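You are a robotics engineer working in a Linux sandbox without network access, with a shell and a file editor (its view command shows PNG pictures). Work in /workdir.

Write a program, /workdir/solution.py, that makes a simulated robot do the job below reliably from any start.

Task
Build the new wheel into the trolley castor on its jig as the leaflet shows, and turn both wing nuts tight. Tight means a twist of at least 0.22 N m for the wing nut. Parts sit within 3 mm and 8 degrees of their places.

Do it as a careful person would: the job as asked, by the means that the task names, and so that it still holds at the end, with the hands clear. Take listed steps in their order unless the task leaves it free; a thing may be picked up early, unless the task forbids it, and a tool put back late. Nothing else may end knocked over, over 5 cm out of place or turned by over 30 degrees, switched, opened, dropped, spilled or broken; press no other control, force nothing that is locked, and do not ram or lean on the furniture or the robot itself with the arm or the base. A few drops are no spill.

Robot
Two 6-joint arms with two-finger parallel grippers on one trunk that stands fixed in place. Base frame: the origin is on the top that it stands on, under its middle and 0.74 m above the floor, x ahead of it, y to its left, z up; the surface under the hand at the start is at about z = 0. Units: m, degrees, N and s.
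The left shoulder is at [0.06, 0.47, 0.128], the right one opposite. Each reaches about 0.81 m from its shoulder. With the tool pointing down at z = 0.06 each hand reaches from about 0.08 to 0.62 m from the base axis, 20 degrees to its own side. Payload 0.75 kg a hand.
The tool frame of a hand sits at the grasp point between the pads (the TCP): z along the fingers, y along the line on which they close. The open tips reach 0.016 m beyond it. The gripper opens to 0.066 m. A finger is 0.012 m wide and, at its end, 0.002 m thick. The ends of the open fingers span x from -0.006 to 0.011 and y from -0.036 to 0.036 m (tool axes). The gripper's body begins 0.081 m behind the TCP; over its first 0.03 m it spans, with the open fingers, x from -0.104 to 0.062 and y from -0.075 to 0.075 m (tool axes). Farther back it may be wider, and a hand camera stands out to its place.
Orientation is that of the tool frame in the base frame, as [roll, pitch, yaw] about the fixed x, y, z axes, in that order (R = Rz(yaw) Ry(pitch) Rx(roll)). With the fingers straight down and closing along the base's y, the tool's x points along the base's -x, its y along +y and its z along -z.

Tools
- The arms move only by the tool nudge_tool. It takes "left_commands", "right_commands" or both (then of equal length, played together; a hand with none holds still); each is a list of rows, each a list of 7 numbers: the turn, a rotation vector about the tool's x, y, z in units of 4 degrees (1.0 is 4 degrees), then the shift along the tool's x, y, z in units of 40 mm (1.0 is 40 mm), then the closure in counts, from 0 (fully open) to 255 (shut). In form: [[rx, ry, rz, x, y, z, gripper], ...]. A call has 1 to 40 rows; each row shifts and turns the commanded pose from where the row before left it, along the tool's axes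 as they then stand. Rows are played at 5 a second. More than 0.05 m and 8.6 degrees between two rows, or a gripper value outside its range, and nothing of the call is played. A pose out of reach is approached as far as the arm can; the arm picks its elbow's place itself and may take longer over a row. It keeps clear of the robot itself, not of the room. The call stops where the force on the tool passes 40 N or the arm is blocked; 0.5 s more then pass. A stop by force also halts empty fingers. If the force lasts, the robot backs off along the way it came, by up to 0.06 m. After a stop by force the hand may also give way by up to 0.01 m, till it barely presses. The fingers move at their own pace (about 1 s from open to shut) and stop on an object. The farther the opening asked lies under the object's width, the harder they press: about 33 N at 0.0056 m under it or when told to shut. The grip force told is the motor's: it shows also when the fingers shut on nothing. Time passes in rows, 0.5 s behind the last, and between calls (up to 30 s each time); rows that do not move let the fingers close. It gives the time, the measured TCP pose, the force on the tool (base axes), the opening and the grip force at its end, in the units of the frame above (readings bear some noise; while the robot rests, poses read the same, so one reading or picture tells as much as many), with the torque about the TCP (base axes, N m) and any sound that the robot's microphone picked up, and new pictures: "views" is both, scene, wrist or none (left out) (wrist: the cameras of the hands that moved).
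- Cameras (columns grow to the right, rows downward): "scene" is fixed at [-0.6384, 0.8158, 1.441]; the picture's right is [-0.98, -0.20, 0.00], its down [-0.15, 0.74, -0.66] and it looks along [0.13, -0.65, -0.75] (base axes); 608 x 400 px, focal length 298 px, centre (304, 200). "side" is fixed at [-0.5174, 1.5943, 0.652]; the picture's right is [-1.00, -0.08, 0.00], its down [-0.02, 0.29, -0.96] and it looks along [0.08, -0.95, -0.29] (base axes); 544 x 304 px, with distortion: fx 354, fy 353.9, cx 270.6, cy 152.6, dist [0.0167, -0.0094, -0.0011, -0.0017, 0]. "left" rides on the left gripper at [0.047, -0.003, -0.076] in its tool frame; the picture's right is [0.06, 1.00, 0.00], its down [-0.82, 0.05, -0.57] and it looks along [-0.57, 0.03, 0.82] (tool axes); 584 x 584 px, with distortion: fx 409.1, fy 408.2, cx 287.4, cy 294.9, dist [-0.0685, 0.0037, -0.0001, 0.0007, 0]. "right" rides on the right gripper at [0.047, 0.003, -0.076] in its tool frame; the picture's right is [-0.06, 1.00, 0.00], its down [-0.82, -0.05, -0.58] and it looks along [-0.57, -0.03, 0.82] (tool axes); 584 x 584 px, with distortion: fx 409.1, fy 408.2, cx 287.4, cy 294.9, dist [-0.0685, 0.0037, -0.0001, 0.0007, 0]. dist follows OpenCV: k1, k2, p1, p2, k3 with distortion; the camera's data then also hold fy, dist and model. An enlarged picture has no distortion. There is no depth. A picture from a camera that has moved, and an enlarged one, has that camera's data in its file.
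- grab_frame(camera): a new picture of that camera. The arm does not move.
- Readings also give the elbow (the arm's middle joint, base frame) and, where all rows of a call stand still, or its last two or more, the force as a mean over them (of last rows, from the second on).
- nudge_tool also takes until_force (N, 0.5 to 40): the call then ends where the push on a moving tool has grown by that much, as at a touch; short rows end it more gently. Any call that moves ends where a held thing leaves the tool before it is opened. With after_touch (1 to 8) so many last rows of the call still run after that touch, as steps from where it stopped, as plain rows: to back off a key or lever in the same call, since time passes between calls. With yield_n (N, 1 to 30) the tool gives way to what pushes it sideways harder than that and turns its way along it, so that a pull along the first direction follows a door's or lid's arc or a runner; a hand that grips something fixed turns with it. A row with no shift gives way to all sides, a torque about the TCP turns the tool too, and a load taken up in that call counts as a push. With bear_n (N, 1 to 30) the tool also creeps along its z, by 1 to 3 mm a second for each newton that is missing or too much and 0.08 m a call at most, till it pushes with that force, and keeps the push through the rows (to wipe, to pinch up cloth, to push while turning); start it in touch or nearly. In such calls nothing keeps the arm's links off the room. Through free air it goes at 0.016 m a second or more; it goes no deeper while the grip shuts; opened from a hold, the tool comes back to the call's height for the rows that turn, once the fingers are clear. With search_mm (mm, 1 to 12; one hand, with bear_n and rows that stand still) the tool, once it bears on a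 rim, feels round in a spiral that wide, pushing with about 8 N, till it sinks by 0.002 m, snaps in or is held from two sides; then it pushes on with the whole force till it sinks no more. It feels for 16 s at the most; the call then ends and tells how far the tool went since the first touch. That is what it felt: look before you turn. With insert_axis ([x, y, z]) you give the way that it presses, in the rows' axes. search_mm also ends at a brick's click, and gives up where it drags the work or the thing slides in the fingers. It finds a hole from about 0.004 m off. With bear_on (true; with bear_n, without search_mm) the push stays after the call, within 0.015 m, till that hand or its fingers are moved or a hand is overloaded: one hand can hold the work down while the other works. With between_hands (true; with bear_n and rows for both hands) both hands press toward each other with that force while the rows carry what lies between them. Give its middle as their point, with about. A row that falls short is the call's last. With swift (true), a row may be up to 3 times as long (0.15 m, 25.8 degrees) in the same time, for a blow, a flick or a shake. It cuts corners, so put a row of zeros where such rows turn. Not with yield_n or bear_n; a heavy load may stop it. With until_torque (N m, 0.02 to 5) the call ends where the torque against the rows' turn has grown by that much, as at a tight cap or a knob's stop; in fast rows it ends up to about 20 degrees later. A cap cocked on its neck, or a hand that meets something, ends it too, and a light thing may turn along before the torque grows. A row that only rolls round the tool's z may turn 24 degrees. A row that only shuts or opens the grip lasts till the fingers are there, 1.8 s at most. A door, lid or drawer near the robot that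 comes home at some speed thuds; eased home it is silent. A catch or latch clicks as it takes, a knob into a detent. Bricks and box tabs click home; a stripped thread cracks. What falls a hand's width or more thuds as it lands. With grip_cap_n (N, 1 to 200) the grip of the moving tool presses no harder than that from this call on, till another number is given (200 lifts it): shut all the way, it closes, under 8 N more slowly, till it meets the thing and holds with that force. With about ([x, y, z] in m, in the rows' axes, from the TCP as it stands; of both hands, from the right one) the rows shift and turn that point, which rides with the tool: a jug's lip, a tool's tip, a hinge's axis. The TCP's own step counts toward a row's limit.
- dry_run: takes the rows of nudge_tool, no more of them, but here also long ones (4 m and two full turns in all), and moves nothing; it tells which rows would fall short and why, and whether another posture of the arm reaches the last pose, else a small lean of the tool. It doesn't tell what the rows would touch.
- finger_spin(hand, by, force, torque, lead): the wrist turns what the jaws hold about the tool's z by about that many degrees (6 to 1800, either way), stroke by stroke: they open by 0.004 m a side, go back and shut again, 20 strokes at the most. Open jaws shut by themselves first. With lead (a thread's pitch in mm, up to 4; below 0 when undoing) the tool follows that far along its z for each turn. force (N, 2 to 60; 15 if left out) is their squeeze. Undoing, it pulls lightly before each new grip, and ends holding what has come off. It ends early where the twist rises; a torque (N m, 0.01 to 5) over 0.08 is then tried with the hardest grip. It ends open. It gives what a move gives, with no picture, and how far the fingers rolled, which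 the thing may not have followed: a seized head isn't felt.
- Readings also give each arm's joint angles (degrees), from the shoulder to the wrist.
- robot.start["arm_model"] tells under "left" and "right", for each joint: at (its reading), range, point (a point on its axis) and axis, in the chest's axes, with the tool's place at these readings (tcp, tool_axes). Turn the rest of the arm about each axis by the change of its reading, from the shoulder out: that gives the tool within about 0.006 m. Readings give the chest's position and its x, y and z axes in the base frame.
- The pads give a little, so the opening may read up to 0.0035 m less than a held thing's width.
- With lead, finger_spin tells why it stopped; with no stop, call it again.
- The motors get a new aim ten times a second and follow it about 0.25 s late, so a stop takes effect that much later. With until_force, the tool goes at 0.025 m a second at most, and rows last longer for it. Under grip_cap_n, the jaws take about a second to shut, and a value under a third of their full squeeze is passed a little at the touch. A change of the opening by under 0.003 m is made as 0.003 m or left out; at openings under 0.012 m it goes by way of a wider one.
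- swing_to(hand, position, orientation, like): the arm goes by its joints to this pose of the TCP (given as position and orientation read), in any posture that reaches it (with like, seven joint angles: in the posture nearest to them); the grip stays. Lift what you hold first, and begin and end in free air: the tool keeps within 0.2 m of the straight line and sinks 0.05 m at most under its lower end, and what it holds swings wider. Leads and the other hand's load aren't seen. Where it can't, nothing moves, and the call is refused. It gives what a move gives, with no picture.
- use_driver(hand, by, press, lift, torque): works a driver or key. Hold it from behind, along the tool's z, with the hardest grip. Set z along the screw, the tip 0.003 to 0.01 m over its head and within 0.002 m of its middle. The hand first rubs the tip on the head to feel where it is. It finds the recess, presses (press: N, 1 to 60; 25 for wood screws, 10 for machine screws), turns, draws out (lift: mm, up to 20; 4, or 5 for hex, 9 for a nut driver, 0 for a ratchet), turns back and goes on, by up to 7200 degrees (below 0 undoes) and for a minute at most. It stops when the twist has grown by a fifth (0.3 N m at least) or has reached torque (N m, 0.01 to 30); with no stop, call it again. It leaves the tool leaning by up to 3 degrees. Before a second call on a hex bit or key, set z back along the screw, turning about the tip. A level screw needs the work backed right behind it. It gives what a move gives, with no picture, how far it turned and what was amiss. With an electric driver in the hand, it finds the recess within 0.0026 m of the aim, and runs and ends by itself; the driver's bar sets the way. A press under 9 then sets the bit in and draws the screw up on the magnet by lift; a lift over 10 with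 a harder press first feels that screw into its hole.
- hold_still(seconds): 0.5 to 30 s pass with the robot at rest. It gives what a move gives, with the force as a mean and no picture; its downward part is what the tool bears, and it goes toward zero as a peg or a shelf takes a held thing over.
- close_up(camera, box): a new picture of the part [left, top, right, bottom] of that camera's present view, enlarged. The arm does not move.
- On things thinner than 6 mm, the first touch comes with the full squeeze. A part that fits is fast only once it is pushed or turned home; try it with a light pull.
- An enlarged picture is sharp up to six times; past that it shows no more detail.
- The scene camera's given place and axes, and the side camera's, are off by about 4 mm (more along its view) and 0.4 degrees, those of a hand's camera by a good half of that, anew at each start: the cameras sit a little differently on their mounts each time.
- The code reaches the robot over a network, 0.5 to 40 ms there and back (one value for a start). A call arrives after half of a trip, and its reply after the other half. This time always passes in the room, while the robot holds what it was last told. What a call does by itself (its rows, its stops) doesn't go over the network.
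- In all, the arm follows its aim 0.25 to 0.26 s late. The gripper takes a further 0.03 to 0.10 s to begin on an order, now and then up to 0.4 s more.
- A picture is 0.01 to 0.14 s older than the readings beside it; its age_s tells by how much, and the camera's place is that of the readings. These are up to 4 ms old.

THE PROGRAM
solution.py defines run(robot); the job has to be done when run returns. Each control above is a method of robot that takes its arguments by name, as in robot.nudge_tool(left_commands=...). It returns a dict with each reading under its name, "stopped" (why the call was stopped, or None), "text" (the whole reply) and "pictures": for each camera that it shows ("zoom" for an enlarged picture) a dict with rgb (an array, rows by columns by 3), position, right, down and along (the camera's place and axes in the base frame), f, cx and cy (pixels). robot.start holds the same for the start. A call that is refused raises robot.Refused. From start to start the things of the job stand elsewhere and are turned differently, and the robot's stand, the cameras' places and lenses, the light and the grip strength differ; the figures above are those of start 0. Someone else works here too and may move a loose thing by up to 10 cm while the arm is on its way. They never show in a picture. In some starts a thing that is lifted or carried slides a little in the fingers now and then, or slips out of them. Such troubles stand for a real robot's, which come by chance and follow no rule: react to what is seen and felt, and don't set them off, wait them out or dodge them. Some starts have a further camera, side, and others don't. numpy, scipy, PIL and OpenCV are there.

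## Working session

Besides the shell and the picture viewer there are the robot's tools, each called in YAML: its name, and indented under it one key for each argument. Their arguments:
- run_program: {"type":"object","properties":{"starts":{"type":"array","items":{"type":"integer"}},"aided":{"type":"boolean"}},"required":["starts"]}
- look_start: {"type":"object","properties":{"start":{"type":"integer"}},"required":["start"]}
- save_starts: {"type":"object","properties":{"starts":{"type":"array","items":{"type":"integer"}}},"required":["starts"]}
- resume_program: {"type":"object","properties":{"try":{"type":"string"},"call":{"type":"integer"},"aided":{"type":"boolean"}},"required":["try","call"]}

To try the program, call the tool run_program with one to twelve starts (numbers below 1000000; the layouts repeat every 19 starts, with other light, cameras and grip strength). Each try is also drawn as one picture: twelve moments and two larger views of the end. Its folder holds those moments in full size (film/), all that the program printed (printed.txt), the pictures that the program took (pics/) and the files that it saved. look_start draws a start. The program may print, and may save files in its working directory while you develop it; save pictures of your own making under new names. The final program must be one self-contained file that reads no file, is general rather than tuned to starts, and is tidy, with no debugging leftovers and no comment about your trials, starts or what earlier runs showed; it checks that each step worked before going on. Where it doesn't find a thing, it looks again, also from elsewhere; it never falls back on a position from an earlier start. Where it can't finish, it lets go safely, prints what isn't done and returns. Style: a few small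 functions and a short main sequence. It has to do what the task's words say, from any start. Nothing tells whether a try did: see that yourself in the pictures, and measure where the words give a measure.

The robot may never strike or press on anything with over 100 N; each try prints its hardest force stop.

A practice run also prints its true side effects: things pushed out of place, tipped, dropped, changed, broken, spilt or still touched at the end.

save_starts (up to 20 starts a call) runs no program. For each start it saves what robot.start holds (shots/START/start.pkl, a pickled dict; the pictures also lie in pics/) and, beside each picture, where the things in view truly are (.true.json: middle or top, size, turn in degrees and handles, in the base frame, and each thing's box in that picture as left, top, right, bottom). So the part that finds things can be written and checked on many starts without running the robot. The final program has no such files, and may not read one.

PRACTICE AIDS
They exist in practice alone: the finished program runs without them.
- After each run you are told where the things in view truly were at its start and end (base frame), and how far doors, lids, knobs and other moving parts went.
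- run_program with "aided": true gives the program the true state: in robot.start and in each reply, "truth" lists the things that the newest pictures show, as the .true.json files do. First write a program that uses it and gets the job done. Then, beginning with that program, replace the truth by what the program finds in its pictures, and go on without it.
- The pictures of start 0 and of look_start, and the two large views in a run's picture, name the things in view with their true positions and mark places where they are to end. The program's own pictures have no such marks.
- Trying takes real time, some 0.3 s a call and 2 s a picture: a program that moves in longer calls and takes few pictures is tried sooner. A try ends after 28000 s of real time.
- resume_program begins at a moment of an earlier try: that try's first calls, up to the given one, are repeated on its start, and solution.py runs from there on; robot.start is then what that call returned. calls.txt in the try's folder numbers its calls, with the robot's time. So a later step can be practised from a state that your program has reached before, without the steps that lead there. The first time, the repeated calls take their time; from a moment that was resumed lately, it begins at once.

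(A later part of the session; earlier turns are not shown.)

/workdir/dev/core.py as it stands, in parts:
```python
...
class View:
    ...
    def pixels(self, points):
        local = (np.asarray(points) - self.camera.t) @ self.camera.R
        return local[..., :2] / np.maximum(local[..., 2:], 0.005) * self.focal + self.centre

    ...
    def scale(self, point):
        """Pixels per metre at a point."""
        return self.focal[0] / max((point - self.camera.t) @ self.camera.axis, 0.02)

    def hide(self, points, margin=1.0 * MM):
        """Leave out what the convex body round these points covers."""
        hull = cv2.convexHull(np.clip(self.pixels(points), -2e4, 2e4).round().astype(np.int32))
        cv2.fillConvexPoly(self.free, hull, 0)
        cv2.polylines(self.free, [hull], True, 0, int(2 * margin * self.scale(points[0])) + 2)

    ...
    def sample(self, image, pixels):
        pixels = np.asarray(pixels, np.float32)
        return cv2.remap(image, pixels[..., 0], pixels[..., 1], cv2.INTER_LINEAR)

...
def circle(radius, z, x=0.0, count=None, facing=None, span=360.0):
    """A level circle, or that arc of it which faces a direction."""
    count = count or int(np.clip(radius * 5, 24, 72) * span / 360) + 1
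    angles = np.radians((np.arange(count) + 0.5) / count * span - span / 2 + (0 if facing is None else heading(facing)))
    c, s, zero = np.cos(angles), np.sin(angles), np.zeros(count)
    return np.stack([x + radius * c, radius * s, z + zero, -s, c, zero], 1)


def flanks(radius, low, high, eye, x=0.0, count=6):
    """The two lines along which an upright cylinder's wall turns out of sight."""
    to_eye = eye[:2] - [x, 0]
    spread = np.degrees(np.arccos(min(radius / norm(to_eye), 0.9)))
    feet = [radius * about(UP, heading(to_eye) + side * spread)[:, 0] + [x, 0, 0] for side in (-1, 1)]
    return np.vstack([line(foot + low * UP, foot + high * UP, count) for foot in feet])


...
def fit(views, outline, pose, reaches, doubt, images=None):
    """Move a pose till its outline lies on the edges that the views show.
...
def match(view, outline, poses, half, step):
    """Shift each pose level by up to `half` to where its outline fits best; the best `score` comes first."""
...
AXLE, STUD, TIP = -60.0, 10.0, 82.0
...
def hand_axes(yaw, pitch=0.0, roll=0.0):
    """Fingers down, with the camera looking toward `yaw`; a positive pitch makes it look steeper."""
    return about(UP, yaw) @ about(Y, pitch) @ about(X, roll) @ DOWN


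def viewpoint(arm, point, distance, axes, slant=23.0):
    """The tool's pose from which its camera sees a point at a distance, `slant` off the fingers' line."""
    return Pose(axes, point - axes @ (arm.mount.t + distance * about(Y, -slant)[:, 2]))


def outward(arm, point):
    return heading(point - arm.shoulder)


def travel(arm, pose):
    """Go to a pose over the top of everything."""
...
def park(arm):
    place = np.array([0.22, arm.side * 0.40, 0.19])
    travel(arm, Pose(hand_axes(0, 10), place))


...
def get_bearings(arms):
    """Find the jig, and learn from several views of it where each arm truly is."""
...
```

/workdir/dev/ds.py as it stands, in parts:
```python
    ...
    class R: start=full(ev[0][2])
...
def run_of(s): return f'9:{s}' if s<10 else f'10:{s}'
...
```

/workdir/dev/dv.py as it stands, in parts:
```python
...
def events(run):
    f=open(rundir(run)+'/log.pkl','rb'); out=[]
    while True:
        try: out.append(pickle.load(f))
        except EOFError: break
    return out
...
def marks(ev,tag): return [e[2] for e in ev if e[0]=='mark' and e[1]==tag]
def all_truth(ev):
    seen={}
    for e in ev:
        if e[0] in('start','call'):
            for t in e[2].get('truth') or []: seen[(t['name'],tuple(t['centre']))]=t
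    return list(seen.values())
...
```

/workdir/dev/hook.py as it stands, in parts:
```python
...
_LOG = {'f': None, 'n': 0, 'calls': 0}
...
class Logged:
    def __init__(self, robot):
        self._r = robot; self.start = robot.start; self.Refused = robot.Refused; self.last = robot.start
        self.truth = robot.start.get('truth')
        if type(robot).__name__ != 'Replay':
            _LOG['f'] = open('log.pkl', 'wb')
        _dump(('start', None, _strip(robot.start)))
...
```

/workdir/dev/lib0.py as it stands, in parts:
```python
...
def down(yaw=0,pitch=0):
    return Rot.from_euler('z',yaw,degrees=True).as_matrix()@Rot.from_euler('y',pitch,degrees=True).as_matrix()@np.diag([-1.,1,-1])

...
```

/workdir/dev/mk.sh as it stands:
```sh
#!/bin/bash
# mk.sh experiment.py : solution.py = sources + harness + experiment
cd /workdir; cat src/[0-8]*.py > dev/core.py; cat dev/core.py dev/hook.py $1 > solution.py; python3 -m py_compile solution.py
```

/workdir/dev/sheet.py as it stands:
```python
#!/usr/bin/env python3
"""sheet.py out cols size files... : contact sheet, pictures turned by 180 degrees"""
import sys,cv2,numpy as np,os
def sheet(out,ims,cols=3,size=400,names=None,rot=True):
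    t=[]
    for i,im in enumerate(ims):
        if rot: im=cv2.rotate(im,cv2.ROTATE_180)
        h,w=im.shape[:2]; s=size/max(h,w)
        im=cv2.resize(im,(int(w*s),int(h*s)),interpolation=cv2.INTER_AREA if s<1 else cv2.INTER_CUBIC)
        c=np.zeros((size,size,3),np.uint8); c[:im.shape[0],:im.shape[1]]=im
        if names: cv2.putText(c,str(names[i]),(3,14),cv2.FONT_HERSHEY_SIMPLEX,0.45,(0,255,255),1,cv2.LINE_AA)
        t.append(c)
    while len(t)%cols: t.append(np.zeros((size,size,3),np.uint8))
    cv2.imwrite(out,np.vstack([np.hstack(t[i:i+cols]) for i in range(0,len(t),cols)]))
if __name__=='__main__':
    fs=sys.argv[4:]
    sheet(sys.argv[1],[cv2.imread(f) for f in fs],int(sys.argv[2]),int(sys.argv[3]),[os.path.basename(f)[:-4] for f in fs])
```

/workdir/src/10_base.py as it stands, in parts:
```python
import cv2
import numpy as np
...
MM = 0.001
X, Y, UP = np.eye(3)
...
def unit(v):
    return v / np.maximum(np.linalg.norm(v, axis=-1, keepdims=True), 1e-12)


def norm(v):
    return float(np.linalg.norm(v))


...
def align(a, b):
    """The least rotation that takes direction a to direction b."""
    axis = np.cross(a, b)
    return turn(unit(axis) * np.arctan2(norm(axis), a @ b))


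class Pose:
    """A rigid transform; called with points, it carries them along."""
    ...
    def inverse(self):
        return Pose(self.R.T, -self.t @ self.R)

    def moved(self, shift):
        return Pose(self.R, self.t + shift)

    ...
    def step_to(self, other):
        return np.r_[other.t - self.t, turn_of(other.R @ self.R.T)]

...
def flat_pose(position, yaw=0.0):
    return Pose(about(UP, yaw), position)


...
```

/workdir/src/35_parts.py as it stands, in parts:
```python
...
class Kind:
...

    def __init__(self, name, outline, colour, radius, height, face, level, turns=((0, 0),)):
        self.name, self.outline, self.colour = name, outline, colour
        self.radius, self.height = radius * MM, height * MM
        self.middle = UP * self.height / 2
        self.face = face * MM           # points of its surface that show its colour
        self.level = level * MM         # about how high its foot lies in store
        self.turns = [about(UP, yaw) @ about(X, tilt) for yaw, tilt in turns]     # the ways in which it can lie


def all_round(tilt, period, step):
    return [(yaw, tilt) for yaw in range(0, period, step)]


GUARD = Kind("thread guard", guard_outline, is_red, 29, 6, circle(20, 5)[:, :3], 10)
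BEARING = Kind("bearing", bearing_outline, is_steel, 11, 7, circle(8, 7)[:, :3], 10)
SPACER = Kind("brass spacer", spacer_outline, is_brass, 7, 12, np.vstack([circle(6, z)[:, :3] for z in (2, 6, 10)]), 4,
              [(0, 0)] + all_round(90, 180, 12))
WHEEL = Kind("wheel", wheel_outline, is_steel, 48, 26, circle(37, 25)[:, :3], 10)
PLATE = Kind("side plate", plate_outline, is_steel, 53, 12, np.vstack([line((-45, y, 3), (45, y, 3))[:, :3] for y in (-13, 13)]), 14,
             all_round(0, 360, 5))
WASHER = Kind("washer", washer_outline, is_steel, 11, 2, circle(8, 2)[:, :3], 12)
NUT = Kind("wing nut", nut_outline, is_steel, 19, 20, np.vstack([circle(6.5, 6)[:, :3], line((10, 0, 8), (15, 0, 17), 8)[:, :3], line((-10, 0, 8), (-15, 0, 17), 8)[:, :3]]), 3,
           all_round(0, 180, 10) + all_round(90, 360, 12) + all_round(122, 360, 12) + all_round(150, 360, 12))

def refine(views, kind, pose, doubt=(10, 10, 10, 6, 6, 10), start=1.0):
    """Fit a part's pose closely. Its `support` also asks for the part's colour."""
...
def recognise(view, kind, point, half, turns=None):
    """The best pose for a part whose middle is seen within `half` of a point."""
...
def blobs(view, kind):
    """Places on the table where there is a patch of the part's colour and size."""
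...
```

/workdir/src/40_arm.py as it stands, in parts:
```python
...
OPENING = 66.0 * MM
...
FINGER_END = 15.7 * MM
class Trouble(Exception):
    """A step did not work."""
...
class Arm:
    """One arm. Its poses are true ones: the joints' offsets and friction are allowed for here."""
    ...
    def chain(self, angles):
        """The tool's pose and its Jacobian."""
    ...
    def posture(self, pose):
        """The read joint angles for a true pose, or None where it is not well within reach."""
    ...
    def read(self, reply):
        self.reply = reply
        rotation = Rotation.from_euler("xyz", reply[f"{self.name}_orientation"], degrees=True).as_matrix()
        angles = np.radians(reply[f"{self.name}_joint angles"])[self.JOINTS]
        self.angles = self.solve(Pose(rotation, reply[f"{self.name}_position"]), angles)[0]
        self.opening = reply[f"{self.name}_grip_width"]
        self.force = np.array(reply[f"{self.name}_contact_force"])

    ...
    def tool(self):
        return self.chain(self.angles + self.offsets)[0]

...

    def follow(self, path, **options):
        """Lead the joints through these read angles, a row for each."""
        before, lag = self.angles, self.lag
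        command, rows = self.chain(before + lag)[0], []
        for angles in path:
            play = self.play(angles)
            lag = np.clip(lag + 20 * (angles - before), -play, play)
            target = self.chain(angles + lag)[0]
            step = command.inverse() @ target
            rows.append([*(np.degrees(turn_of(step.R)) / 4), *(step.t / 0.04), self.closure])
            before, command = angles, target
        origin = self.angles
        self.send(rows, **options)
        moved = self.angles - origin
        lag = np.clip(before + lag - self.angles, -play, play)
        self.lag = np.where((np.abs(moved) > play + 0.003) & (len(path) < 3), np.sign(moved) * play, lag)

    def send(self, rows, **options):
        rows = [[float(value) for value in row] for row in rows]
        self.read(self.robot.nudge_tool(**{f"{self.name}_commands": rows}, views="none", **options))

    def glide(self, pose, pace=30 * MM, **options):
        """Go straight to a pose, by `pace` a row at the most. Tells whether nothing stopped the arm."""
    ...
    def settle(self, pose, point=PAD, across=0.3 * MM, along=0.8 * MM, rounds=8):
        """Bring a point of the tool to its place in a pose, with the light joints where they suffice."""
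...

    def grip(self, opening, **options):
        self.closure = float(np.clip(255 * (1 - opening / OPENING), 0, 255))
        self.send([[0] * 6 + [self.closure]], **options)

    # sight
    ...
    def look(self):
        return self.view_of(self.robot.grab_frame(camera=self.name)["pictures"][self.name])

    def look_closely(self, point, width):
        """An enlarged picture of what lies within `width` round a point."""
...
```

View /workdir/pics/a.png

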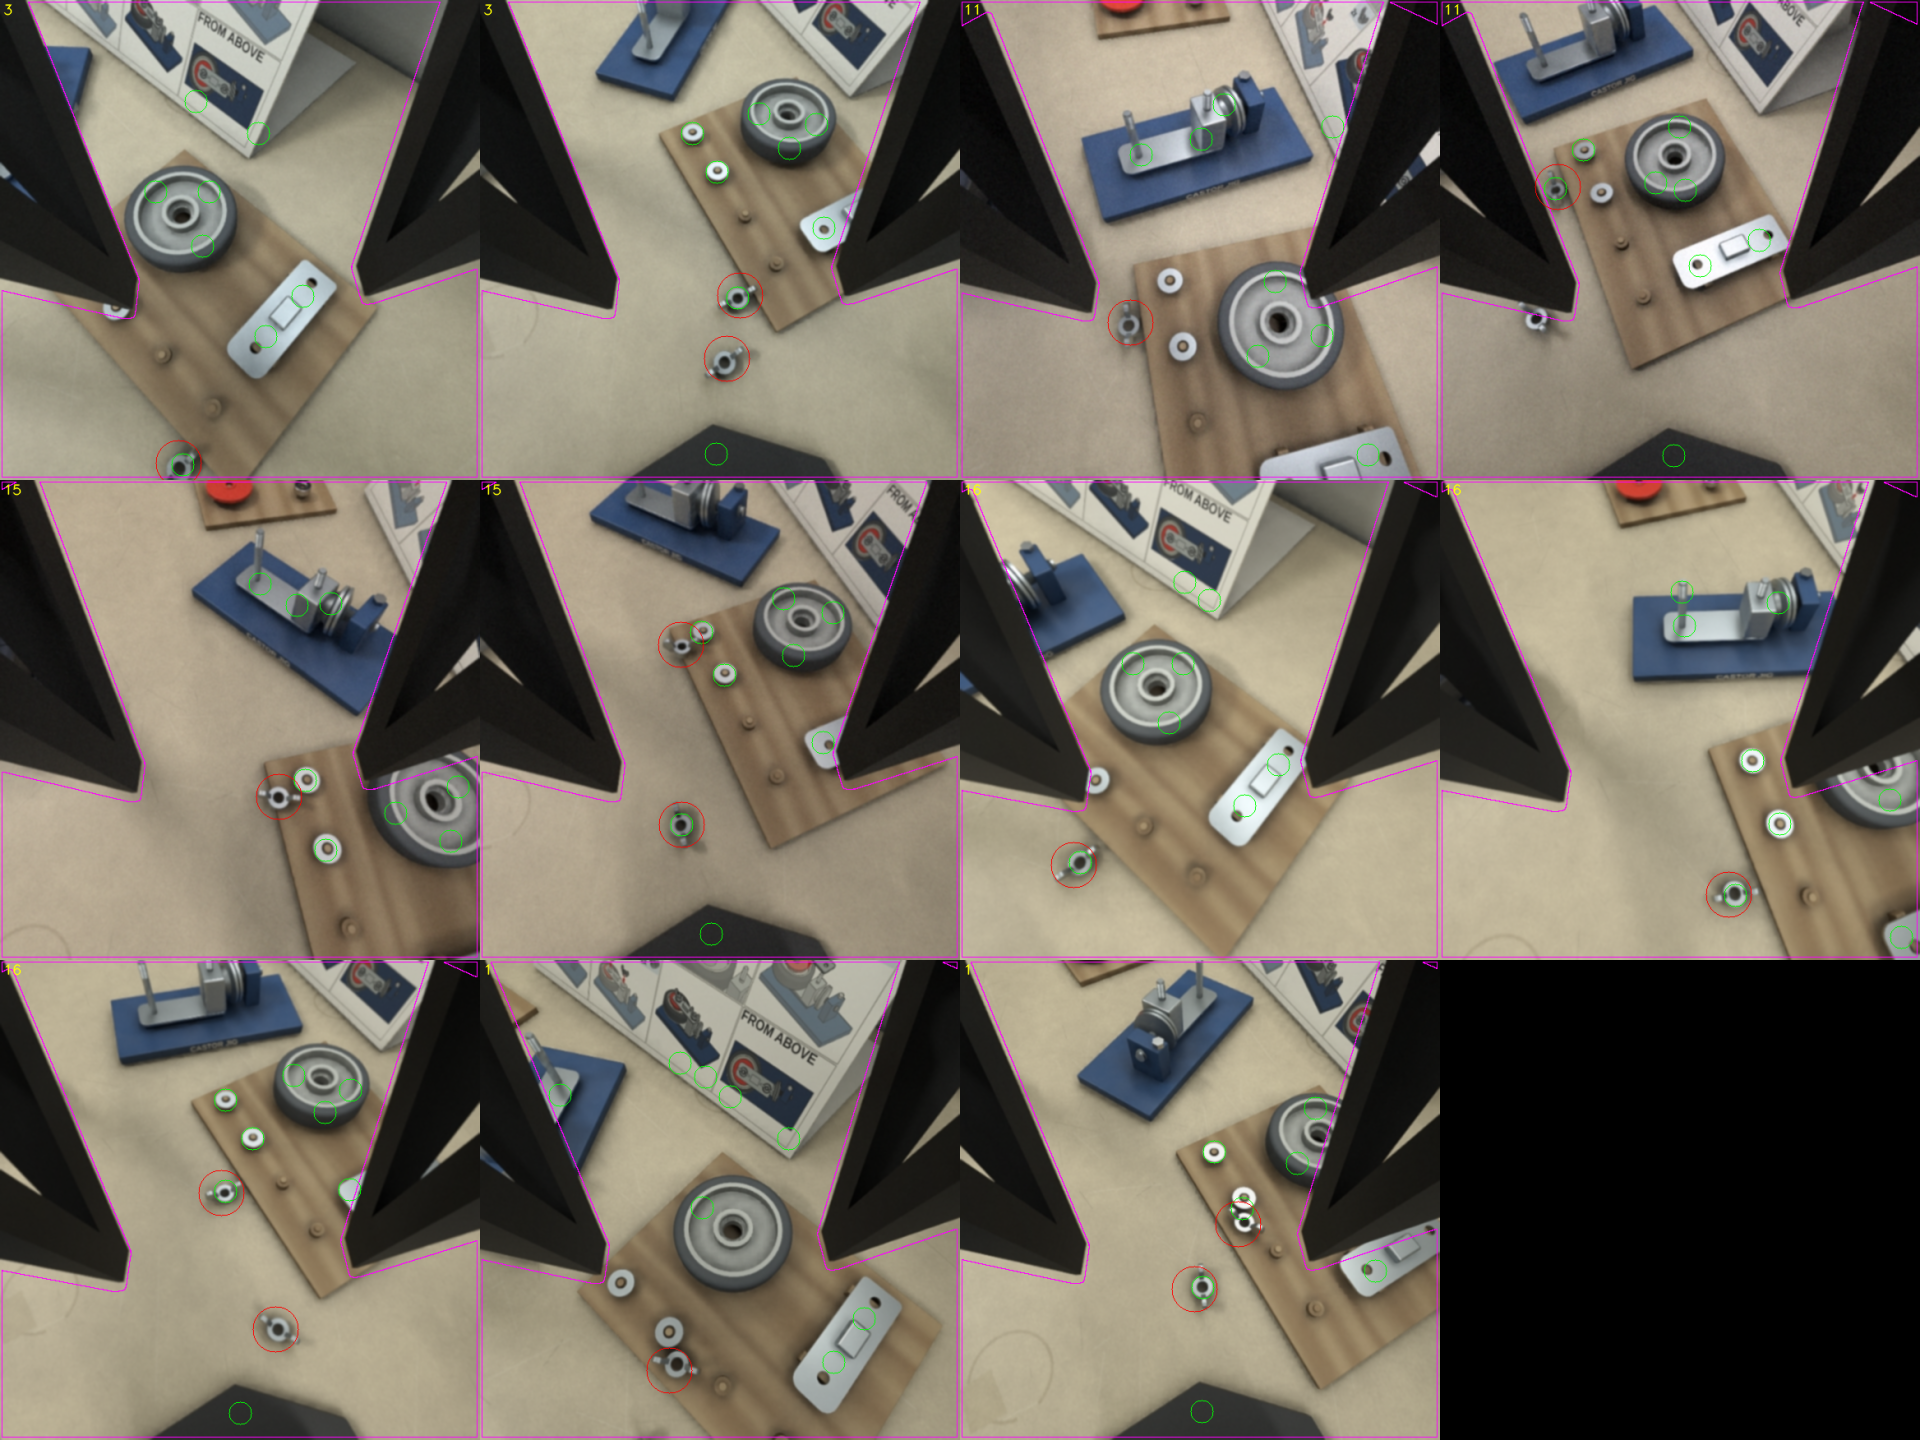

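```bash
cd /workdir; python3 - <<'EOF'
import re
p='src/35_parts.py'; s=open(p).read()
s=s.replace('''    def __init__(self, name, outline, colour, radius, height, face, level, turns=((0, 0),)):
        self.name, self.outline, self.colour = name, outline, colour
        self.radius, self.height = radius * MM, height * MM
        self.middle = UP * self.height / 2
''','''    def __init__(self, name, outline, colour, size, grip, face, level, turns=((0, 0),), yaws=range(0, 360, 15)):
        self.name, self.outline, self.colour = name, outline, colour
        self.radius, self.height = np.array(size) * MM
        self.middle = UP * self.height / 2
        self.width, self.hold = np.array(grip) * MM     # between the fingers, and from its foot to their ends
        self.yaws = yaws                # the ways in which the hand can stand to it
''')
s=s.replace('is_red, 29, 6,','is_red, (29, 6), (58, 0.5),').replace('is_steel, 11, 7,','is_steel, (11, 7), (22, 2.0),')
s=s.replace('is_brass, 7, 12,','is_brass, (7, 12), (14, 4),').replace('is_steel, 48, 26,','is_steel, (48, 26), (31.4, 19),')
s=s.replace('is_steel, 53, 12,','is_steel, (53, 12), (16, 5),').replace('is_steel, 11, 2,','is_steel, (11, 2), (22, -1.5),')
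s=s.replace('is_steel, 19, 20,','is_steel, (19, 20), (37.6, 10.5),')
s=s.replace("all_round(0, 360, 5))","all_round(0, 360, 5), (0, 180))").replace("all_round(150, 360, 12))","all_round(150, 360, 12), (90, 270))")
s=s.replace("[:8]]","[:14]]")
s=s.replace('''

def all_round(''','''
    def hull(self, pose):
        """Points round the whole of the part."""
        if self.outline is plate_outline:
            return pose(np.array([(x, y, z) for x in (-53, 48) for y in (-18, 18) for z in (0, 6)]) * MM)
        return pose(np.vstack([circle(self.radius / MM, z, count=16)[:, :3] for z in (0, self.height / MM)]) * MM)


def all_round(''')
open(p,'w').write(s)

p='src/40_arm.py'; s=open(p).read()
s=s.replace('''    def follow(self, path, **options):
        """Lead the joints through these read angles, a row for each."""''','''    def follow(self, path, touching=False, **options):
        """Lead the joints through these read angles, a row for each. With `touching`, something may be in the way."""''')
s=s.replace('''        lag = np.clip(before + lag - self.angles, -play, play)
        self.lag = np.where((np.abs(moved) > play + 0.003) & (len(path) < 3), np.sign(moved) * play, lag)
''','''        self.lag = before + lag - self.angles
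        if not touching or self.reply["stopped"]:
            trailing = (np.abs(moved) > play + 0.003) & (len(path) < 3)
            self.lag = np.where(trailing, np.sign(moved) * play, np.clip(self.lag, -play, play))
''')
s=s.replace('''    def grip(self, opening, **options):
        self.closure = float(np.clip(255 * (1 - opening / OPENING), 0, 255))
        self.send([[0] * 6 + [self.closure]], **options)
''','''    def spread(self, opening):
        """Let the fingers go to this opening during the next move."""
        self.closure = float(np.clip(255 * (1 - opening / OPENING), 0, 255))

    def grip(self, opening, **options):
        self.spread(opening)
        self.send([[0] * 6 + [self.closure]], **options)
''')
open(p,'w').write(s)
EOF
cat > src/60_find.py <<'EOF'
# ---------------------------------------------------------------- finding parts

class Bench:
    """The arms, and what they know of the table."""

    def __init__(self, robot):
        self.robot = robot
        self.arms = [Arm(robot, "left"), Arm(robot, "right")]
        self.jig = None
        self.views = []         # wide pictures of the table
        self.built = []         # the parts on the jig, with their poses in its frame
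        self.busy = None

    def use(self, arm):
        if self.busy not in (None, arm):
            park(self.busy)
        self.busy = arm

    def nearest_arms(self, point):
        return sorted(self.arms, key=lambda arm: norm(point - arm.shoulder))

    def hide_built(self, view):
        for kind, pose in self.built:
            view.hide(kind.hull(self.jig @ pose), 2 * MM)


BODY = np.array([(x, y, -81) for x in (-104, 62) for y in (-75, 75)]) * MM


def awkwardness(arm, pose):
    """The cost of a pose: for a wound-up wrist, and for the hand's body near the table's back or the trunk."""
    angles = arm.posture(pose)
    if angles is None:
        return np.inf
    body = pose(BODY)
    back = max((body[:, 0] - 0.4 * body[:, 2]).max() - 0.32, 0)
    sides = (body + np.roll(body, 1, 0)) / 2
    trunk = max(0.075 - np.linalg.norm(np.vstack([body, sides])[:, :2], axis=1).min(), 0)
    return 0.15 * angles[5] ** 2 + 60 * back + 100 * trunk


def easiest(arm, poses, cost=lambda pose: 0):
    """The pose of least cost, or None where none is in reach."""
    costs = [awkwardness(arm, pose) + cost(pose) for pose in poses]
    return poses[int(np.argmin(costs))] if np.isfinite(min(costs, default=np.inf)) else None


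def survey(bench, near):
    """Take wide pictures of the table, the nearest to a point first."""
    spots = [np.array([x, side * y, 0.01]) for side in (1, -1)
             for x, y in ((0.27, 0.26), (0.33, 0.39), (0.34, 0.15), (0.15, 0.15), (0.14, 0.31), (0.30, 0.04),
                          (0.17, 0.03), (0.05, 0.22), (0.30, 0.54))]
    for spot in [near] + sorted((spot for spot in spots if norm(spot - near) > 0.04), key=lambda spot: norm(spot - near)):
        arm = bench.nearest_arms(spot)[0]
        pose = easiest(arm, [viewpoint(arm, spot, 0.29, hand_axes(outward(arm, spot), 12), 20)])
        if pose:
            bench.use(arm)
            arm.spread(OPENING)
            travel(arm, pose)
            view = arm.look()
            bench.views.append(view)
            yield view


def candidates(bench, view, kind):
    """Poses in a wide picture that may be those of a loose part."""
    bench.hide_built(view)
    poses = [recognise(view, kind, point, 0.3 * kind.radius + 5 * MM) for point in blobs(view, kind)]
    return [pose for pose in poses if pose and pose.support > 0.45 and pose.seen > 20]


def inspect(bench, kind, point):
    """Look closely at where a part's middle may be. Returns the arm that did, its picture, and the part's pose."""
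    arm = bench.nearest_arms(point)[0]
    height = kind.height / 2 + 48 * MM + 0.7 * kind.radius
    pose = easiest(arm, [Pose(hand_axes(yaw), point + UP * height) for yaw in range(0, 360, 30)],
                   lambda pose: 0.5 * norm(arm.tool.step_to(pose)[3:]))
    if pose is None:
        return None
    bench.use(arm)
    arm.spread(OPENING)
    travel(arm, pose)
    view = arm.look_closely(point, 2 * kind.radius + 45 * MM)
    bench.hide_built(view)
    part = recognise(view, kind, point, 14 * MM)
    note("inspect", view=view, kind=kind, pose=part)  # dev
    return (arm, view, part) if part and part.support > 0.62 and part.seen > 35 else None


def find(bench, kind, near):
    """Find a loose part: in the pictures at hand, then in new ones, beginning near a point."""
    tried = []
    known = [pose for view in bench.views for pose in candidates(bench, view, kind)]
    for poses in chain([known], (candidates(bench, view, kind) for view in survey(bench, near))):
        for pose in sorted(poses, key=lambda pose: -pose.support):
            point = pose(kind.middle)
            if all(norm((point - other)[:2]) > 12 * MM for other in tried):
                tried.append(point)
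                found = inspect(bench, kind, point)
                if found:
                    return found
    raise Trouble(f"no {kind.name} was found")


EOF
cat > src/70_handle.py <<'EOF'
# ---------------------------------------------------------------- taking and placing

GAP = 4 * MM        # between a part and each finger before they shut


def in_hand(kind, axes):
    """The pose in the tool frame of a part that is gripped with the tool's axes standing so to its own."""
    ends = np.array([0.5 * MM if kind is NUT else 3 * MM, 0, FINGER_END])
    return Pose(axes, UP * kind.hold - axes @ ends).inverse()


def clutter(view, kind, part):
    """A cost of tool poses, for edges in the picture where the fingers would come down."""
    view.hide(kind.hull(part), 1.5 * MM)
    tone = cv2.GaussianBlur(view.tone, (0, 0), 0.5 * MM * view.scale(part.t))
    slope = np.linalg.norm(np.dstack(np.gradient(tone, axis=(0, 1))), axis=2) * MM * view.scale(part.t)
    edges = (np.clip(slope / 0.05 - 0.4, 0, 1) * view.free).astype(np.float32)
    room = np.array([(x, side * (kind.width / MM / 2 + y), 15.7 - z)
                     for x in range(-5, 12, 2) for side in (-1, 1) for y in range(1, 12) for z in (0, 8)]) * MM
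    return lambda pose: 12 * float(view.sample(edges, view.pixels(pose(room))[:, None]).mean())


def sighting_pose(kind, pose, held):
    """From a tool pose that holds a part on a pin's tip, the one from which the camera sees that tip."""
    aside = {WHEEL: 0, PLATE: 0}.get(kind, kind.radius + 4 * MM)
    return pose.moved(10 * MM * UP - aside * unit(pose.R[:, 0] * [1, 1, 0]))


def placing(bench, arm, kind, held, x):
    """The best tool pose that holds a part at the height of the pins' tips, or None."""
    yaws = (0,) if kind is PLATE else range(0, 360, 15)
    poses = [bench.jig @ flat_pose((x * MM, 0, TIP * MM), yaw) @ held.inverse() for yaw in yaws]
    poses = [pose for pose in poses if arm.posture(sighting_pose(kind, pose, held)) is not None]
    return easiest(arm, poses, lambda pose: 3 * (pose.R[:, 1] @ bench.jig.R[:, 0]) ** 4)


def choose_grip(bench, arm, view, kind, part, x):
    """How the part is to lie in the hand: upright to it, or leaning if only then the pin is in reach."""
    cost = clutter(view, kind, part)
    for pitches in ((0,), (-8, 8), (0,)):
        grips = [in_hand(kind, hand_axes(yaw, pitch)) for yaw in kind.yaws for pitch in pitches]
        if kind is PLATE:
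            usable = [held for held in grips if placing(bench, arm, kind, held, x)]
        else:
            fine = [placing(bench, arm, kind, held, x) for held in grips[:len(pitches)]]
            usable = [held for i, held in enumerate(grips) if fine[i % len(pitches)]]
        pose = easiest(arm, [part @ held.inverse() for held in usable], cost)
        if pose:
            return pose.inverse() @ part
    pose = easiest(arm, [part @ held.inverse() for held in grips], cost)
    if pose is None:
        raise Trouble(f"the {kind.name} is out of reach")
    return pose.inverse() @ part


def follow_up(view, kind, pose, slack):
    """The pose of a part that is thought to lie within `slack` of a pose, or None."""
    start = match(view, kind.outline, [pose], slack, 0.4 * MM)[0]
    free = refine([view], kind, start, (3, 3, 3, 6, 6, 6), 0.6)
    note("free", view=view, kind=kind, pose=free)  # dev
    if np.degrees(norm(np.cross(free.axis, pose.axis))) < 2.5:
        start = Pose(align(free.axis, pose.axis) @ free.R, free.t)
        free = refine([view], kind, start, (1, 1, 1, 0.05, 0.05, 3), 0.3)
    return free if free.support > 0.55 and free.seen > 25 else None


def look_at(arm, kind, pose):
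    return arm.look_closely(pose(kind.middle), 2 * kind.radius + 25 * MM)


def take(bench, arm, view, kind, part, x):
    """Pick a part up. Returns its pose in the tool frame."""
    if part.tilt < 2.5:
        part = flat_pose(part.t, part.yaw)
    held = choose_grip(bench, arm, view, kind, part, x)
    clear = kind.height - kind.hold + 6 * MM
    arm.spread(kind.width + 2 * GAP)
    travel(arm, (part @ held.inverse()).moved((clear + 8 * MM) * part.axis))
    before = part  # dev
    part = follow_up(look_at(arm, kind, part), kind, part, 4 * MM)
    if part is None:
        raise Trouble(f"the {kind.name} is no longer where it was")
    note("again", shift=before.step_to(part), support=part.support)  # dev
    pose = part @ held.inverse()
    arm.glide(pose.moved(clear * part.axis))
    arm.settle(pose.moved(clear * part.axis), across=0.7 * MM, along=2 * MM)
    arm.glide(pose, 4 * MM, touching=True)
    note("down", miss=arm.tool.step_to(pose))  # dev
    arm.settle(pose, across=0.5 * MM, along=0.5 * MM, rounds=3)
    note("settled", miss=arm.tool.step_to(pose))  # dev
    held = arm.tool.inverse() @ part
    held.t[1] -= held(UP * kind.hold)[1]
    arm.grip(0)
    note("gripped", opening=arm.opening, force=arm.reply[f"{arm.name}_grip_force"])  # dev
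    for old in bench.views:
        old.hide(kind.hull(part), 4 * MM)
    if not -4.5 * MM < arm.opening - kind.width < 1.5 * MM:
        raise Trouble(f"the {kind.name} was not gripped well")
    if not arm.glide(arm.tool.moved(22 * MM * part.axis), 5 * MM):
        raise Trouble(f"the {kind.name} did not come up")
    return held


def tip_outline(eye):
    return np.vstack([circle(3, 0), flanks(3.87, -7, -1.5, eye)])


def sight_tip(bench, view, x):
    """Where a pin's tip is, or None."""
    guess = bench.jig @ Pose(t=(x * MM, 0, TIP * MM))
    pose = match(view, tip_outline, [guess], 5 * MM, 0.15 * MM)[0]
    pose = fit([view], tip_outline, pose, (0.5, 0.3, 0.2), (2, 2, 0.02, 0.02, 0.02, 0.02))
    note("tip", view=view, outline=tip_outline, pose=pose, shift=pose.t - guess.t)  # dev
    return pose.t if pose.support > 0.6 and pose.seen > 14 else None


def check_hand(arm, view, kind, held):
    part = follow_up(view, kind, arm.tool @ held, 5 * MM)
    if part is None:
        raise Trouble(f"the {kind.name} is not in the hand as it was")
    note("held", shift=held.step_to(arm.tool.inverse() @ part), support=part.support)  # dev
    return arm.tool.inverse() @ part


def bring_over(bench, arm, kind, held, x):
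    """Hold a part just over its pin. Returns its pose in the hand, and the pose of it on the pin's tip."""
    pose = placing(bench, arm, kind, held, x)
    target = pose @ held
    travel(arm, sighting_pose(kind, pose, held))
    part = arm.tool @ held
    view = arm.look_closely((part.t + target.t) / 2 if kind.radius < 0.02 else part.t, 2 * kind.radius + 35 * MM)
    held = check_hand(arm, view, kind, held)
    if kind not in (WHEEL, PLATE):
        view.hide(kind.hull(arm.tool @ held), 0.3 * MM)
        tip = sight_tip(bench, view, x)
        if tip is None:
            raise Trouble("the pin was not seen")
        bench.jig = bench.jig.moved(tip - target.t)
        target = target.moved(tip - target.t)
    over = (target @ held.inverse()).moved(3 * MM * UP)
    arm.glide(over.moved(5 * MM * UP), 8 * MM)
    arm.glide(over)
    note("over", miss=(arm.tool @ held).step_to(target.moved(3 * MM * UP)))  # dev
    arm.settle(over, held.t, along=1.2 * MM)
    note("over2", miss=(arm.tool @ held).step_to(target.moved(3 * MM * UP)))  # dev
    return held, target


def lower(arm, held, target, depth, pace=3 * MM):
    """Lower a held part to `depth` under the target. Returns by how much it stays too high."""
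    goal = target.moved(-depth * UP)
    arm.glide(goal @ held.inverse(), pace, touching=True)
    note("lower", depth=depth, miss=(arm.tool @ held).step_to(goal), force=arm.force)  # dev
    return (arm.tool @ held).t[2] - goal.t[2]


def let_go(arm, kind, rise):
    arm.grip(kind.width + 6 * MM)
    arm.glide(arm.tool.moved(rise * UP), 12 * MM)


def put_on(bench, arm, kind, held, x, seat):
    held, target = bring_over(bench, arm, kind, held, x)
    if lower(arm, held, target, 7 * MM, 2 * MM) > 3.5 * MM:
        raise Trouble(f"the {kind.name} did not go onto the pin")
    depth = (TIP - seat) * MM - max(-kind.hold, 0)
    for stage in np.linspace(7 * MM, depth, int(np.ceil((depth - 7 * MM) / (15 * MM))) + 1)[1:]:
        lower(arm, held, target, stage)
    lower(arm, held, target, depth + 2 * MM)
    let_go(arm, kind, 25 * MM)
    expected = target.moved((seat - TIP) * MM * UP)
    view = look_at(arm, kind, expected)
    part = refine([view], kind, expected, (0.3, 0.3, 5, 3, 3, 3))
    note("placed", view=view, kind=kind, pose=part, shift=expected.step_to(part))  # dev
    bench.built.append((kind, bench.jig.inverse() @ expected))


EOF
sed -i 's/^import cv2$/from itertools import chain\n\nimport cv2/' src/10_base.py
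cat >> dev/hook.py <<'EOF'
_NOTE = {'n': 0, 'robot': None, 'save': True}
def note(tag, view=None, kind=None, outline=None, pose=None, **data):
    words = []
    for k, v in data.items():
        if isinstance(v, np.ndarray) and v.shape == (6,) and k != 'angles':
            v = np.r_[v[:3] * 1e3, np.degrees(v[3:])].round(2).tolist()
        elif isinstance(v, np.ndarray):
            v = (v * (1e3 if np.abs(v).max() < 0.5 and k not in ('force', 'torque') else 1)).round(2).tolist()
        elif isinstance(v, float):
            v = round(v * (1e3 if abs(v) < 0.1 and k not in ('support', 'torque', 'force') else 1), 2)
        words.append(f'{k}={v}')
    if pose is not None:
        words.append(f'at={(pose.t * 1e3).round(1).tolist()} tilt={pose.tilt:.1f} sup={getattr(pose, "support", 0):.2f}/{getattr(pose, "seen", 0)}')
    name = ''
    if view is not None and _NOTE['save']:
        _NOTE['n'] += 1; name = f'n{_NOTE["n"]:03d}_{tag}.jpg'
        im = np.clip(view.rgb[..., ::-1], 0, 255).astype(np.uint8).copy()
        im[cv2.morphologyEx(view.free, cv2.MORPH_GRADIENT, np.ones((2, 2))) > 0] = (255, 0, 255)
        outline = outline or (kind and kind.outline)
        if outline and pose is not None:
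            e = outline(pose.inverse()(view.camera.t) / MM) * MM
            for q in view.pixels(pose(e[:, :3])):
                if np.all(np.abs(q) < 3000): cv2.circle(im, tuple(int(round(x * 16)) for x in q), 20, (0, 255, 0), -1, cv2.LINE_AA, 4)
        cv2.imwrite(name, im)
    r = _NOTE['robot']
    print(f'[{_LOG["calls"]} {r.last["t"] if r else 0:.0f}s] {tag}', kind.name if kind else '', name[:4], *words, flush=True)
EOF
sed -i "s/self._r = robot; self.start/_NOTE['robot'] = self; self._r = robot; self.start/" dev/hook.py
cat > exp/e3.py <<'EOF'

STEPS = [(GUARD, AXLE, 24), (BEARING, AXLE, 30), (SPACER, AXLE, 37), (WHEEL, AXLE, 30), (BEARING, AXLE, 49), (GUARD, AXLE, 56),
         (PLATE, (AXLE + STUD) / 2, 62), (WASHER, AXLE, 65), (WASHER, STUD, 65)]
def run(robot):
    robot = Logged(robot)
    bench = Bench(robot)
    bench.jig = get_bearings(bench.arms)
    note('jig', pose=bench.jig)
    try:
        for kind, x, seat in STEPS:
            side = 1 if kind in (GUARD, BEARING, SPACER) else -1
            print('=====', kind.name)
            arm, view, part = find(bench, kind, np.array([0.27, side * 0.26, 0.01]))
            held = take(bench, arm, view, kind, part, x)
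            put_on(bench, arm, kind, held, x, seat)
    except Exception:
        _tb.print_exc(file=__import__('sys').stdout)
EOF
dev/mk.sh exp/e3.py && echo ok; cd dev; python3 - <<'EOF'
from ds import *
for s in range(19):
    ev=events(run_of(s)); T=all_truth(ev); J=Pose(*marks(ev,'calib')[0]['jig'])
    d=[[round(norm((J((x*MM,0,0))-[0.06,sd*0.47,0])[:2]),3) for x in (AXLE,STUD)] for sd in (1,-1)]
    L=[t for t in T if 'leaflet' in t['name']][0]
    print(s,(J.t[:2]*1e3).round(),round(J.yaw),d,'leaf',L['centre'],L.get('turn'))
print(L)
EOF
```

```text
ok
0 [275.  57.] 138 [[0.522, 0.456], [0.551, 0.573]] leaf [0.513, 0.035, 0.133] None
1 [257. -39.] -153 [[0.543, 0.547], [0.522, 0.466]] leaf [0.502, -0.028, 0.133] None
2 [215.  26.] 77 [[0.521, 0.461], [0.46, 0.53]] leaf [0.486, 0.029, 0.133] None
3 [276.  47.] 40 [[0.492, 0.473], [0.508, 0.569]] leaf [0.504, 0.054, 0.133] None
4 [244.  91.] -150 [[0.421, 0.422], [0.636, 0.583]] leaf [0.491, 0.173, 0.133] None
5 [209.  29.] -138 [[0.445, 0.47], [0.573, 0.512]] leaf [0.456, 0.047, 0.133] None
6 [226. 155.] -175 [[0.383, 0.353], [0.67, 0.643]] leaf [0.504, 0.015, 0.133] None
7 [284. -20.] -5 [[0.511, 0.543], [0.484, 0.507]] leaf [0.519, 0.055, 0.133] None
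8 [229.  48.] -23 [[0.415, 0.462], [0.553, 0.544]] leaf [0.476, 0.055, 0.133] None
9 [229.  -6.] -86 [[0.448, 0.515], [0.549, 0.484]] leaf [0.485, 0.01, 0.133] None
10 [242. -82.] -177 [[0.6, 0.579], [0.46, 0.424]] leaf [0.502, 0.032, 0.133] None
11 [212.  20.] 1 [[0.46, 0.478], [0.498, 0.517]] leaf [0.453, 0.058, 0.133] None
12 [246. 107.] -170 [[0.43, 0.405], [0.637, 0.602]] leaf [0.51, 0.0, 0.133] None
13 [219.   1.] -23 [[0.457, 0.502], [0.505, 0.497]] leaf [0.478, 0.062, 0.133] None
14 [276. -20.] -153 [[0.535, 0.536], [0.548, 0.492]] leaf [0.516, -0.017, 0.133] None
15 [277.  15.] -60 [[0.445, 0.514], [0.569, 0.526]] leaf [0.511, -0.029, 0.133] None
16 [274.  -4.] -16 [[0.484, 0.527], [0.507, 0.514]] leaf [0.515, 0.061, 0.133] None
17 [144.  47.] 83 [[0.489, 0.422], [0.464, 0.534]] leaf [0.458, 0.022, 0.133] None
18 [256.  21.] 29 [[0.499, 0.489], [0.484, 0.537]] leaf [0.502, 0.022, 0.133] None
{'name': 'castor leaflet', 'centre': [0.502, 0.022, 0.133], 'size': [0.42, 0.193, 0.265], 'yaw': -92.0, 'tilt': 0, 'foot_top_z': [0.0, 0.265]}
```

run_program:
  starts: [7]
  aided: true

```text
start 7: the program ran to its end; ended at 93 s after 41 calls; force stops 0; side effects: none; picture: runs/011_start7/film.png
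truly, at the start (base frame, m): castor fork middle [0.283, -0.022, 0.041], turned -5.0 degrees; thread guard middle [0.255, 0.337, 0.019], turned 87.0 degrees; thread guard middle [0.251, 0.247, 0.019], turned 87.0 degrees; ball bearing middle [0.346, 0.352, 0.02], turned 87.0 degrees; ball bearing middle [0.34, 0.222, 0.02], turned 87.0 degrees; brass spacer middle [0.378, 0.333, 0.014], turned -27.0 degrees; new trolley wheel middle [0.311, -0.177, 0.027], turned 87.0 degrees; fork side plate middle [0.3, -0.296, 0.026], turned -3.0 degrees; flat washer middle [0.223, -0.132, 0.017], turned 87.0 degrees; flat washer middle [0.22, -0.187, 0.017], turned 87.0 degrees; wing nut middle [0.163, -0.215, 0.01], turned -170.0 degrees; wing nut middle [0.138, -0.335, 0.01], turned -93.0 degrees; wheel board middle [0.278, -0.23, 0.01], turned -93.0 degrees; castor leaflet middle [0.519, 0.055, 0.133], turned -92.0 degrees; hub parts board middle [0.298, 0.289, 0.01], turned -93.0 degrees; shelf divider middle [0.272, 0.182, -0.214], turned -93.0 degrees
truly, at the end (base frame, m): castor fork middle [0.283, -0.022, 0.041], turned -5.0 degrees; thread guard middle [0.255, 0.337, 0.019], turned 87.0 degrees; thread guard middle [0.251, 0.247, 0.019], turned 87.0 degrees; ball bearing middle [0.346, 0.352, 0.02], turned 87.0 degrees; ball bearing middle [0.34, 0.222, 0.02], turned 87.0 degrees; brass spacer middle [0.378, 0.333, 0.014], turned -27.0 degrees; new trolley wheel middle [0.311, -0.177, 0.027], turned 87.0 degrees; fork side plate middle [0.3, -0.296, 0.026], turned -3.0 degrees; flat washer middle [0.223, -0.132, 0.017], turned 87.0 degrees; wing nut middle [0.163, -0.215, 0.01], turned -170.0 degrees; wing nut middle [0.138, -0.335, 0.01], turned -93.0 degrees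; hub parts board middle [0.298, 0.289, 0.01], turned -93.0 degrees; wheel board middle [0.278, -0.23, 0.01], turned -93.0 degrees; shelf divider middle [0.277, 0.283, -0.214], turned -93.0 degrees; shelf divider middle [0.272, 0.182, -0.214], turned -93.0 degrees; small bathroom cleaner bottle middle [0.301, 0.485, -0.229], turned 177.0 degrees
[36 87s] jig   at=[284.8, -19.8, 0.0] tilt=0.0 sup=0.00/0
===== thread guard
Traceback (most recent call last):
  File "solution.py", line 1202, in run
    arm, view, part = find(bench, kind, np.array([0.27, side * 0.26, 0.01]))
                      ~~~~^^^^^^^^^^^^^^^^^^^^^^^^^^^^^^^^^^^^^^^^^^^^^^^^^^
  File "solution.py", line 947, in find
    found = inspect(bench, kind, point)
  File "solution.py", line 934, in inspect
    note("inspect", view=view, kind=kind, pose=part)  # dev
    ~~~~^^^^^^^^^^^^^^^^^^^^^^^^^^^^^^^^^^^^^^^^^^^^
  File "solution.py", line 1189, in note
    print(f'[{_LOG["calls"]} {r.last["t"] if r else 0:.0f}s] {tag}', kind.name if kind else '', name[:4], *words, flush=True)
                              ~~~~~~^^^^^
KeyError: 't'
```

```bash
cd /workdir; sed -i 's/_dump((.call., (name, kw), _strip(reply))); self.last = reply/_dump(("call", (name, kw), _strip(reply))); self.last = reply if "t" in reply else self.last/' dev/hook.py; grep -n "self.last" dev/hook.py
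python3 - <<'EOF'
p='/workdir/dev/hook.py'; s=open(p).read()
s=s.replace("""    print(f'[{_LOG["calls"]} {r.last["t"] if r else 0:.0f}s] {tag}', kind.name if kind else '', name[:4], *words, flush=True)""",
"""    with open('notes.txt', 'a') as f:
        print(f'[{_LOG["calls"]} {r.last["t"] if r else 0:.0f}s] {tag}', kind.name if kind else '', name[:4], *words, file=f)""")
open(p,'w').write(s)
EOF
sed -i "s/print('=====', kind.name)/note('=====', kind=kind)/" exp/e3.py; dev/mk.sh exp/e3.py
```

```text
19:        _NOTE['robot'] = self; self._r = robot; self.start = robot.start; self.Refused = robot.Refused; self.last = robot.start
31:            _dump(("call", (name, kw), _strip(reply))); self.last = reply if "t" in reply else self.last
```

run_program:
  starts: [7]
  aided: true

```text
start 7: the program ran to its end; ended at 123 s after 67 calls; force stops 0; side effects: thread guard is still touched; picture: runs/012_start7/film.png
truly, at the start (base frame, m): castor fork middle [0.283, -0.022, 0.041], turned -5.0 degrees; thread guard middle [0.255, 0.337, 0.019], turned 87.0 degrees; thread guard middle [0.251, 0.247, 0.019], turned 87.0 degrees; ball bearing middle [0.346, 0.352, 0.02], turned 87.0 degrees; ball bearing middle [0.34, 0.222, 0.02], turned 87.0 degrees; brass spacer middle [0.378, 0.333, 0.014], turned -27.0 degrees; new trolley wheel middle [0.311, -0.177, 0.027], turned 87.0 degrees; fork side plate middle [0.3, -0.296, 0.026], turned -3.0 degrees; flat washer middle [0.223, -0.132, 0.017], turned 87.0 degrees; flat washer middle [0.22, -0.187, 0.017], turned 87.0 degrees; wing nut middle [0.163, -0.215, 0.01], turned -170.0 degrees; wing nut middle [0.138, -0.335, 0.01], turned -93.0 degrees; wheel board middle [0.278, -0.23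, 0.01], turned -93.0 degrees; castor leaflet middle [0.519, 0.055, 0.133], turned -92.0 degrees; hub parts board middle [0.298, 0.289, 0.01], turned -93.0 degrees; shelf divider middle [0.272, 0.182, -0.214], turned -93.0 degrees
truly, at the end (base frame, m): castor fork middle [0.283, -0.022, 0.041], turned -5.0 degrees; thread guard middle [0.223, -0.017, 0.081], turned 67.0 degrees; thread guard middle [0.251, 0.247, 0.019], turned 87.0 degrees; ball bearing middle [0.346, 0.352, 0.02], turned 87.0 degrees; ball bearing middle [0.34, 0.222, 0.02], turned 87.0 degrees; brass spacer middle [0.378, 0.333, 0.014], turned -27.0 degrees; new trolley wheel middle [0.311, -0.177, 0.027], turned 87.0 degrees; fork side plate middle [0.3, -0.296, 0.026], turned -3.0 degrees; flat washer middle [0.223, -0.132, 0.017], turned 87.0 degrees; wing nut middle [0.163, -0.215, 0.01], turned -170.0 degrees; wing nut middle [0.138, -0.335, 0.01], turned -93.0 degrees; wheel board middle [0.278, -0.23, 0.01], turned -93.0 degrees; castor leaflet middle [0.519, 0.055, 0.133], turned -92.0 degrees; hub parts board middle [0.298, 0.289, 0.01], turned -93.0 degrees; shelf divider middle [0.272, 0.182, -0.214], turned -93.0 degrees; fittings rack middle [0.306, 0.144, -0.234], turned -93.0 degrees
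Traceback (most recent call last):
  File "solution.py", line 1205, in run
    put_on(bench, arm, kind, held, x, seat)
    ~~~~~~^^^^^^^^^^^^^^^^^^^^^^^^^^^^^^^^^
  File "solution.py", line 1117, in put_on
    raise Trouble(f"the {kind.name} did not go onto the pin")
<run_path>.Trouble: the thread guard did not go onto the pin
```

```bash
cd /workdir; cat > dev/ns.sh <<'EOF'
#!/bin/bash
# ns.sh rundir cols size patterns... : contact sheet of note pictures
d=$1; c=$2; s=$3; shift 3; fs=""; for p in "$@"; do fs="$fs $(ls /workdir/runs/$d/$p*.jpg)"; done
python3 /workdir/dev/sheet.py /workdir/pics/a.png $c $s $fs
EOF
chmod +x dev/ns.sh; cat runs/012_start7/notes.txt; dev/ns.sh 012_start7 2 600 n
```

```text
[36 86s] jig   at=[284.6, -19.8, 0.0] tilt=0.0 sup=0.00/0
[36 86s] ===== thread guard 
[41 92s] inspect thread guard n001 at=[255.8, 339.5, 14.3] tilt=0.5 sup=0.80/112
[45 98s] free thread guard n002 at=[256.0, 339.5, 14.8] tilt=0.4 sup=0.87/122
[45 98s] again   shift=[0.15, -0.04, 0.57, 0.0, -0.0, 0.01] support=0.87
[47 100s] down   miss=[0.67, -0.53, 0.69, -0.07, 0.08, 0.01]
[50 102s] settled   miss=[0.31, -0.51, 0.94, -0.09, -0.42, -0.21]
[51 103s] gripped   opening=56.9 force=33.1
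[56 112s] free thread guard n003 at=[253.5, -27.1, 87.5] tilt=0.5 sup=0.79/99
[56 112s] held   shift=[0.1, -0.04, -0.3, -0.0, -0.01, 0.15] support=0.75
[56 112s] tip  n004 shift=[0.17, -0.06, 0.0] at=[225.0, -14.4, 82.0] tilt=0.0 sup=0.92/34
[58 115s] over   miss=[1.34, 0.94, -1.32, 0.19, -0.02, 0.01]
[66 121s] over2   miss=[0.03, -0.64, 1.05, 0.0, 0.04, -0.06]
[67 123s] lower   depth=7.0 miss=[0.38, 0.53, -3.65, 0.5, 0.17, -0.09] force=[0.9, -0.5, 2.7]
```

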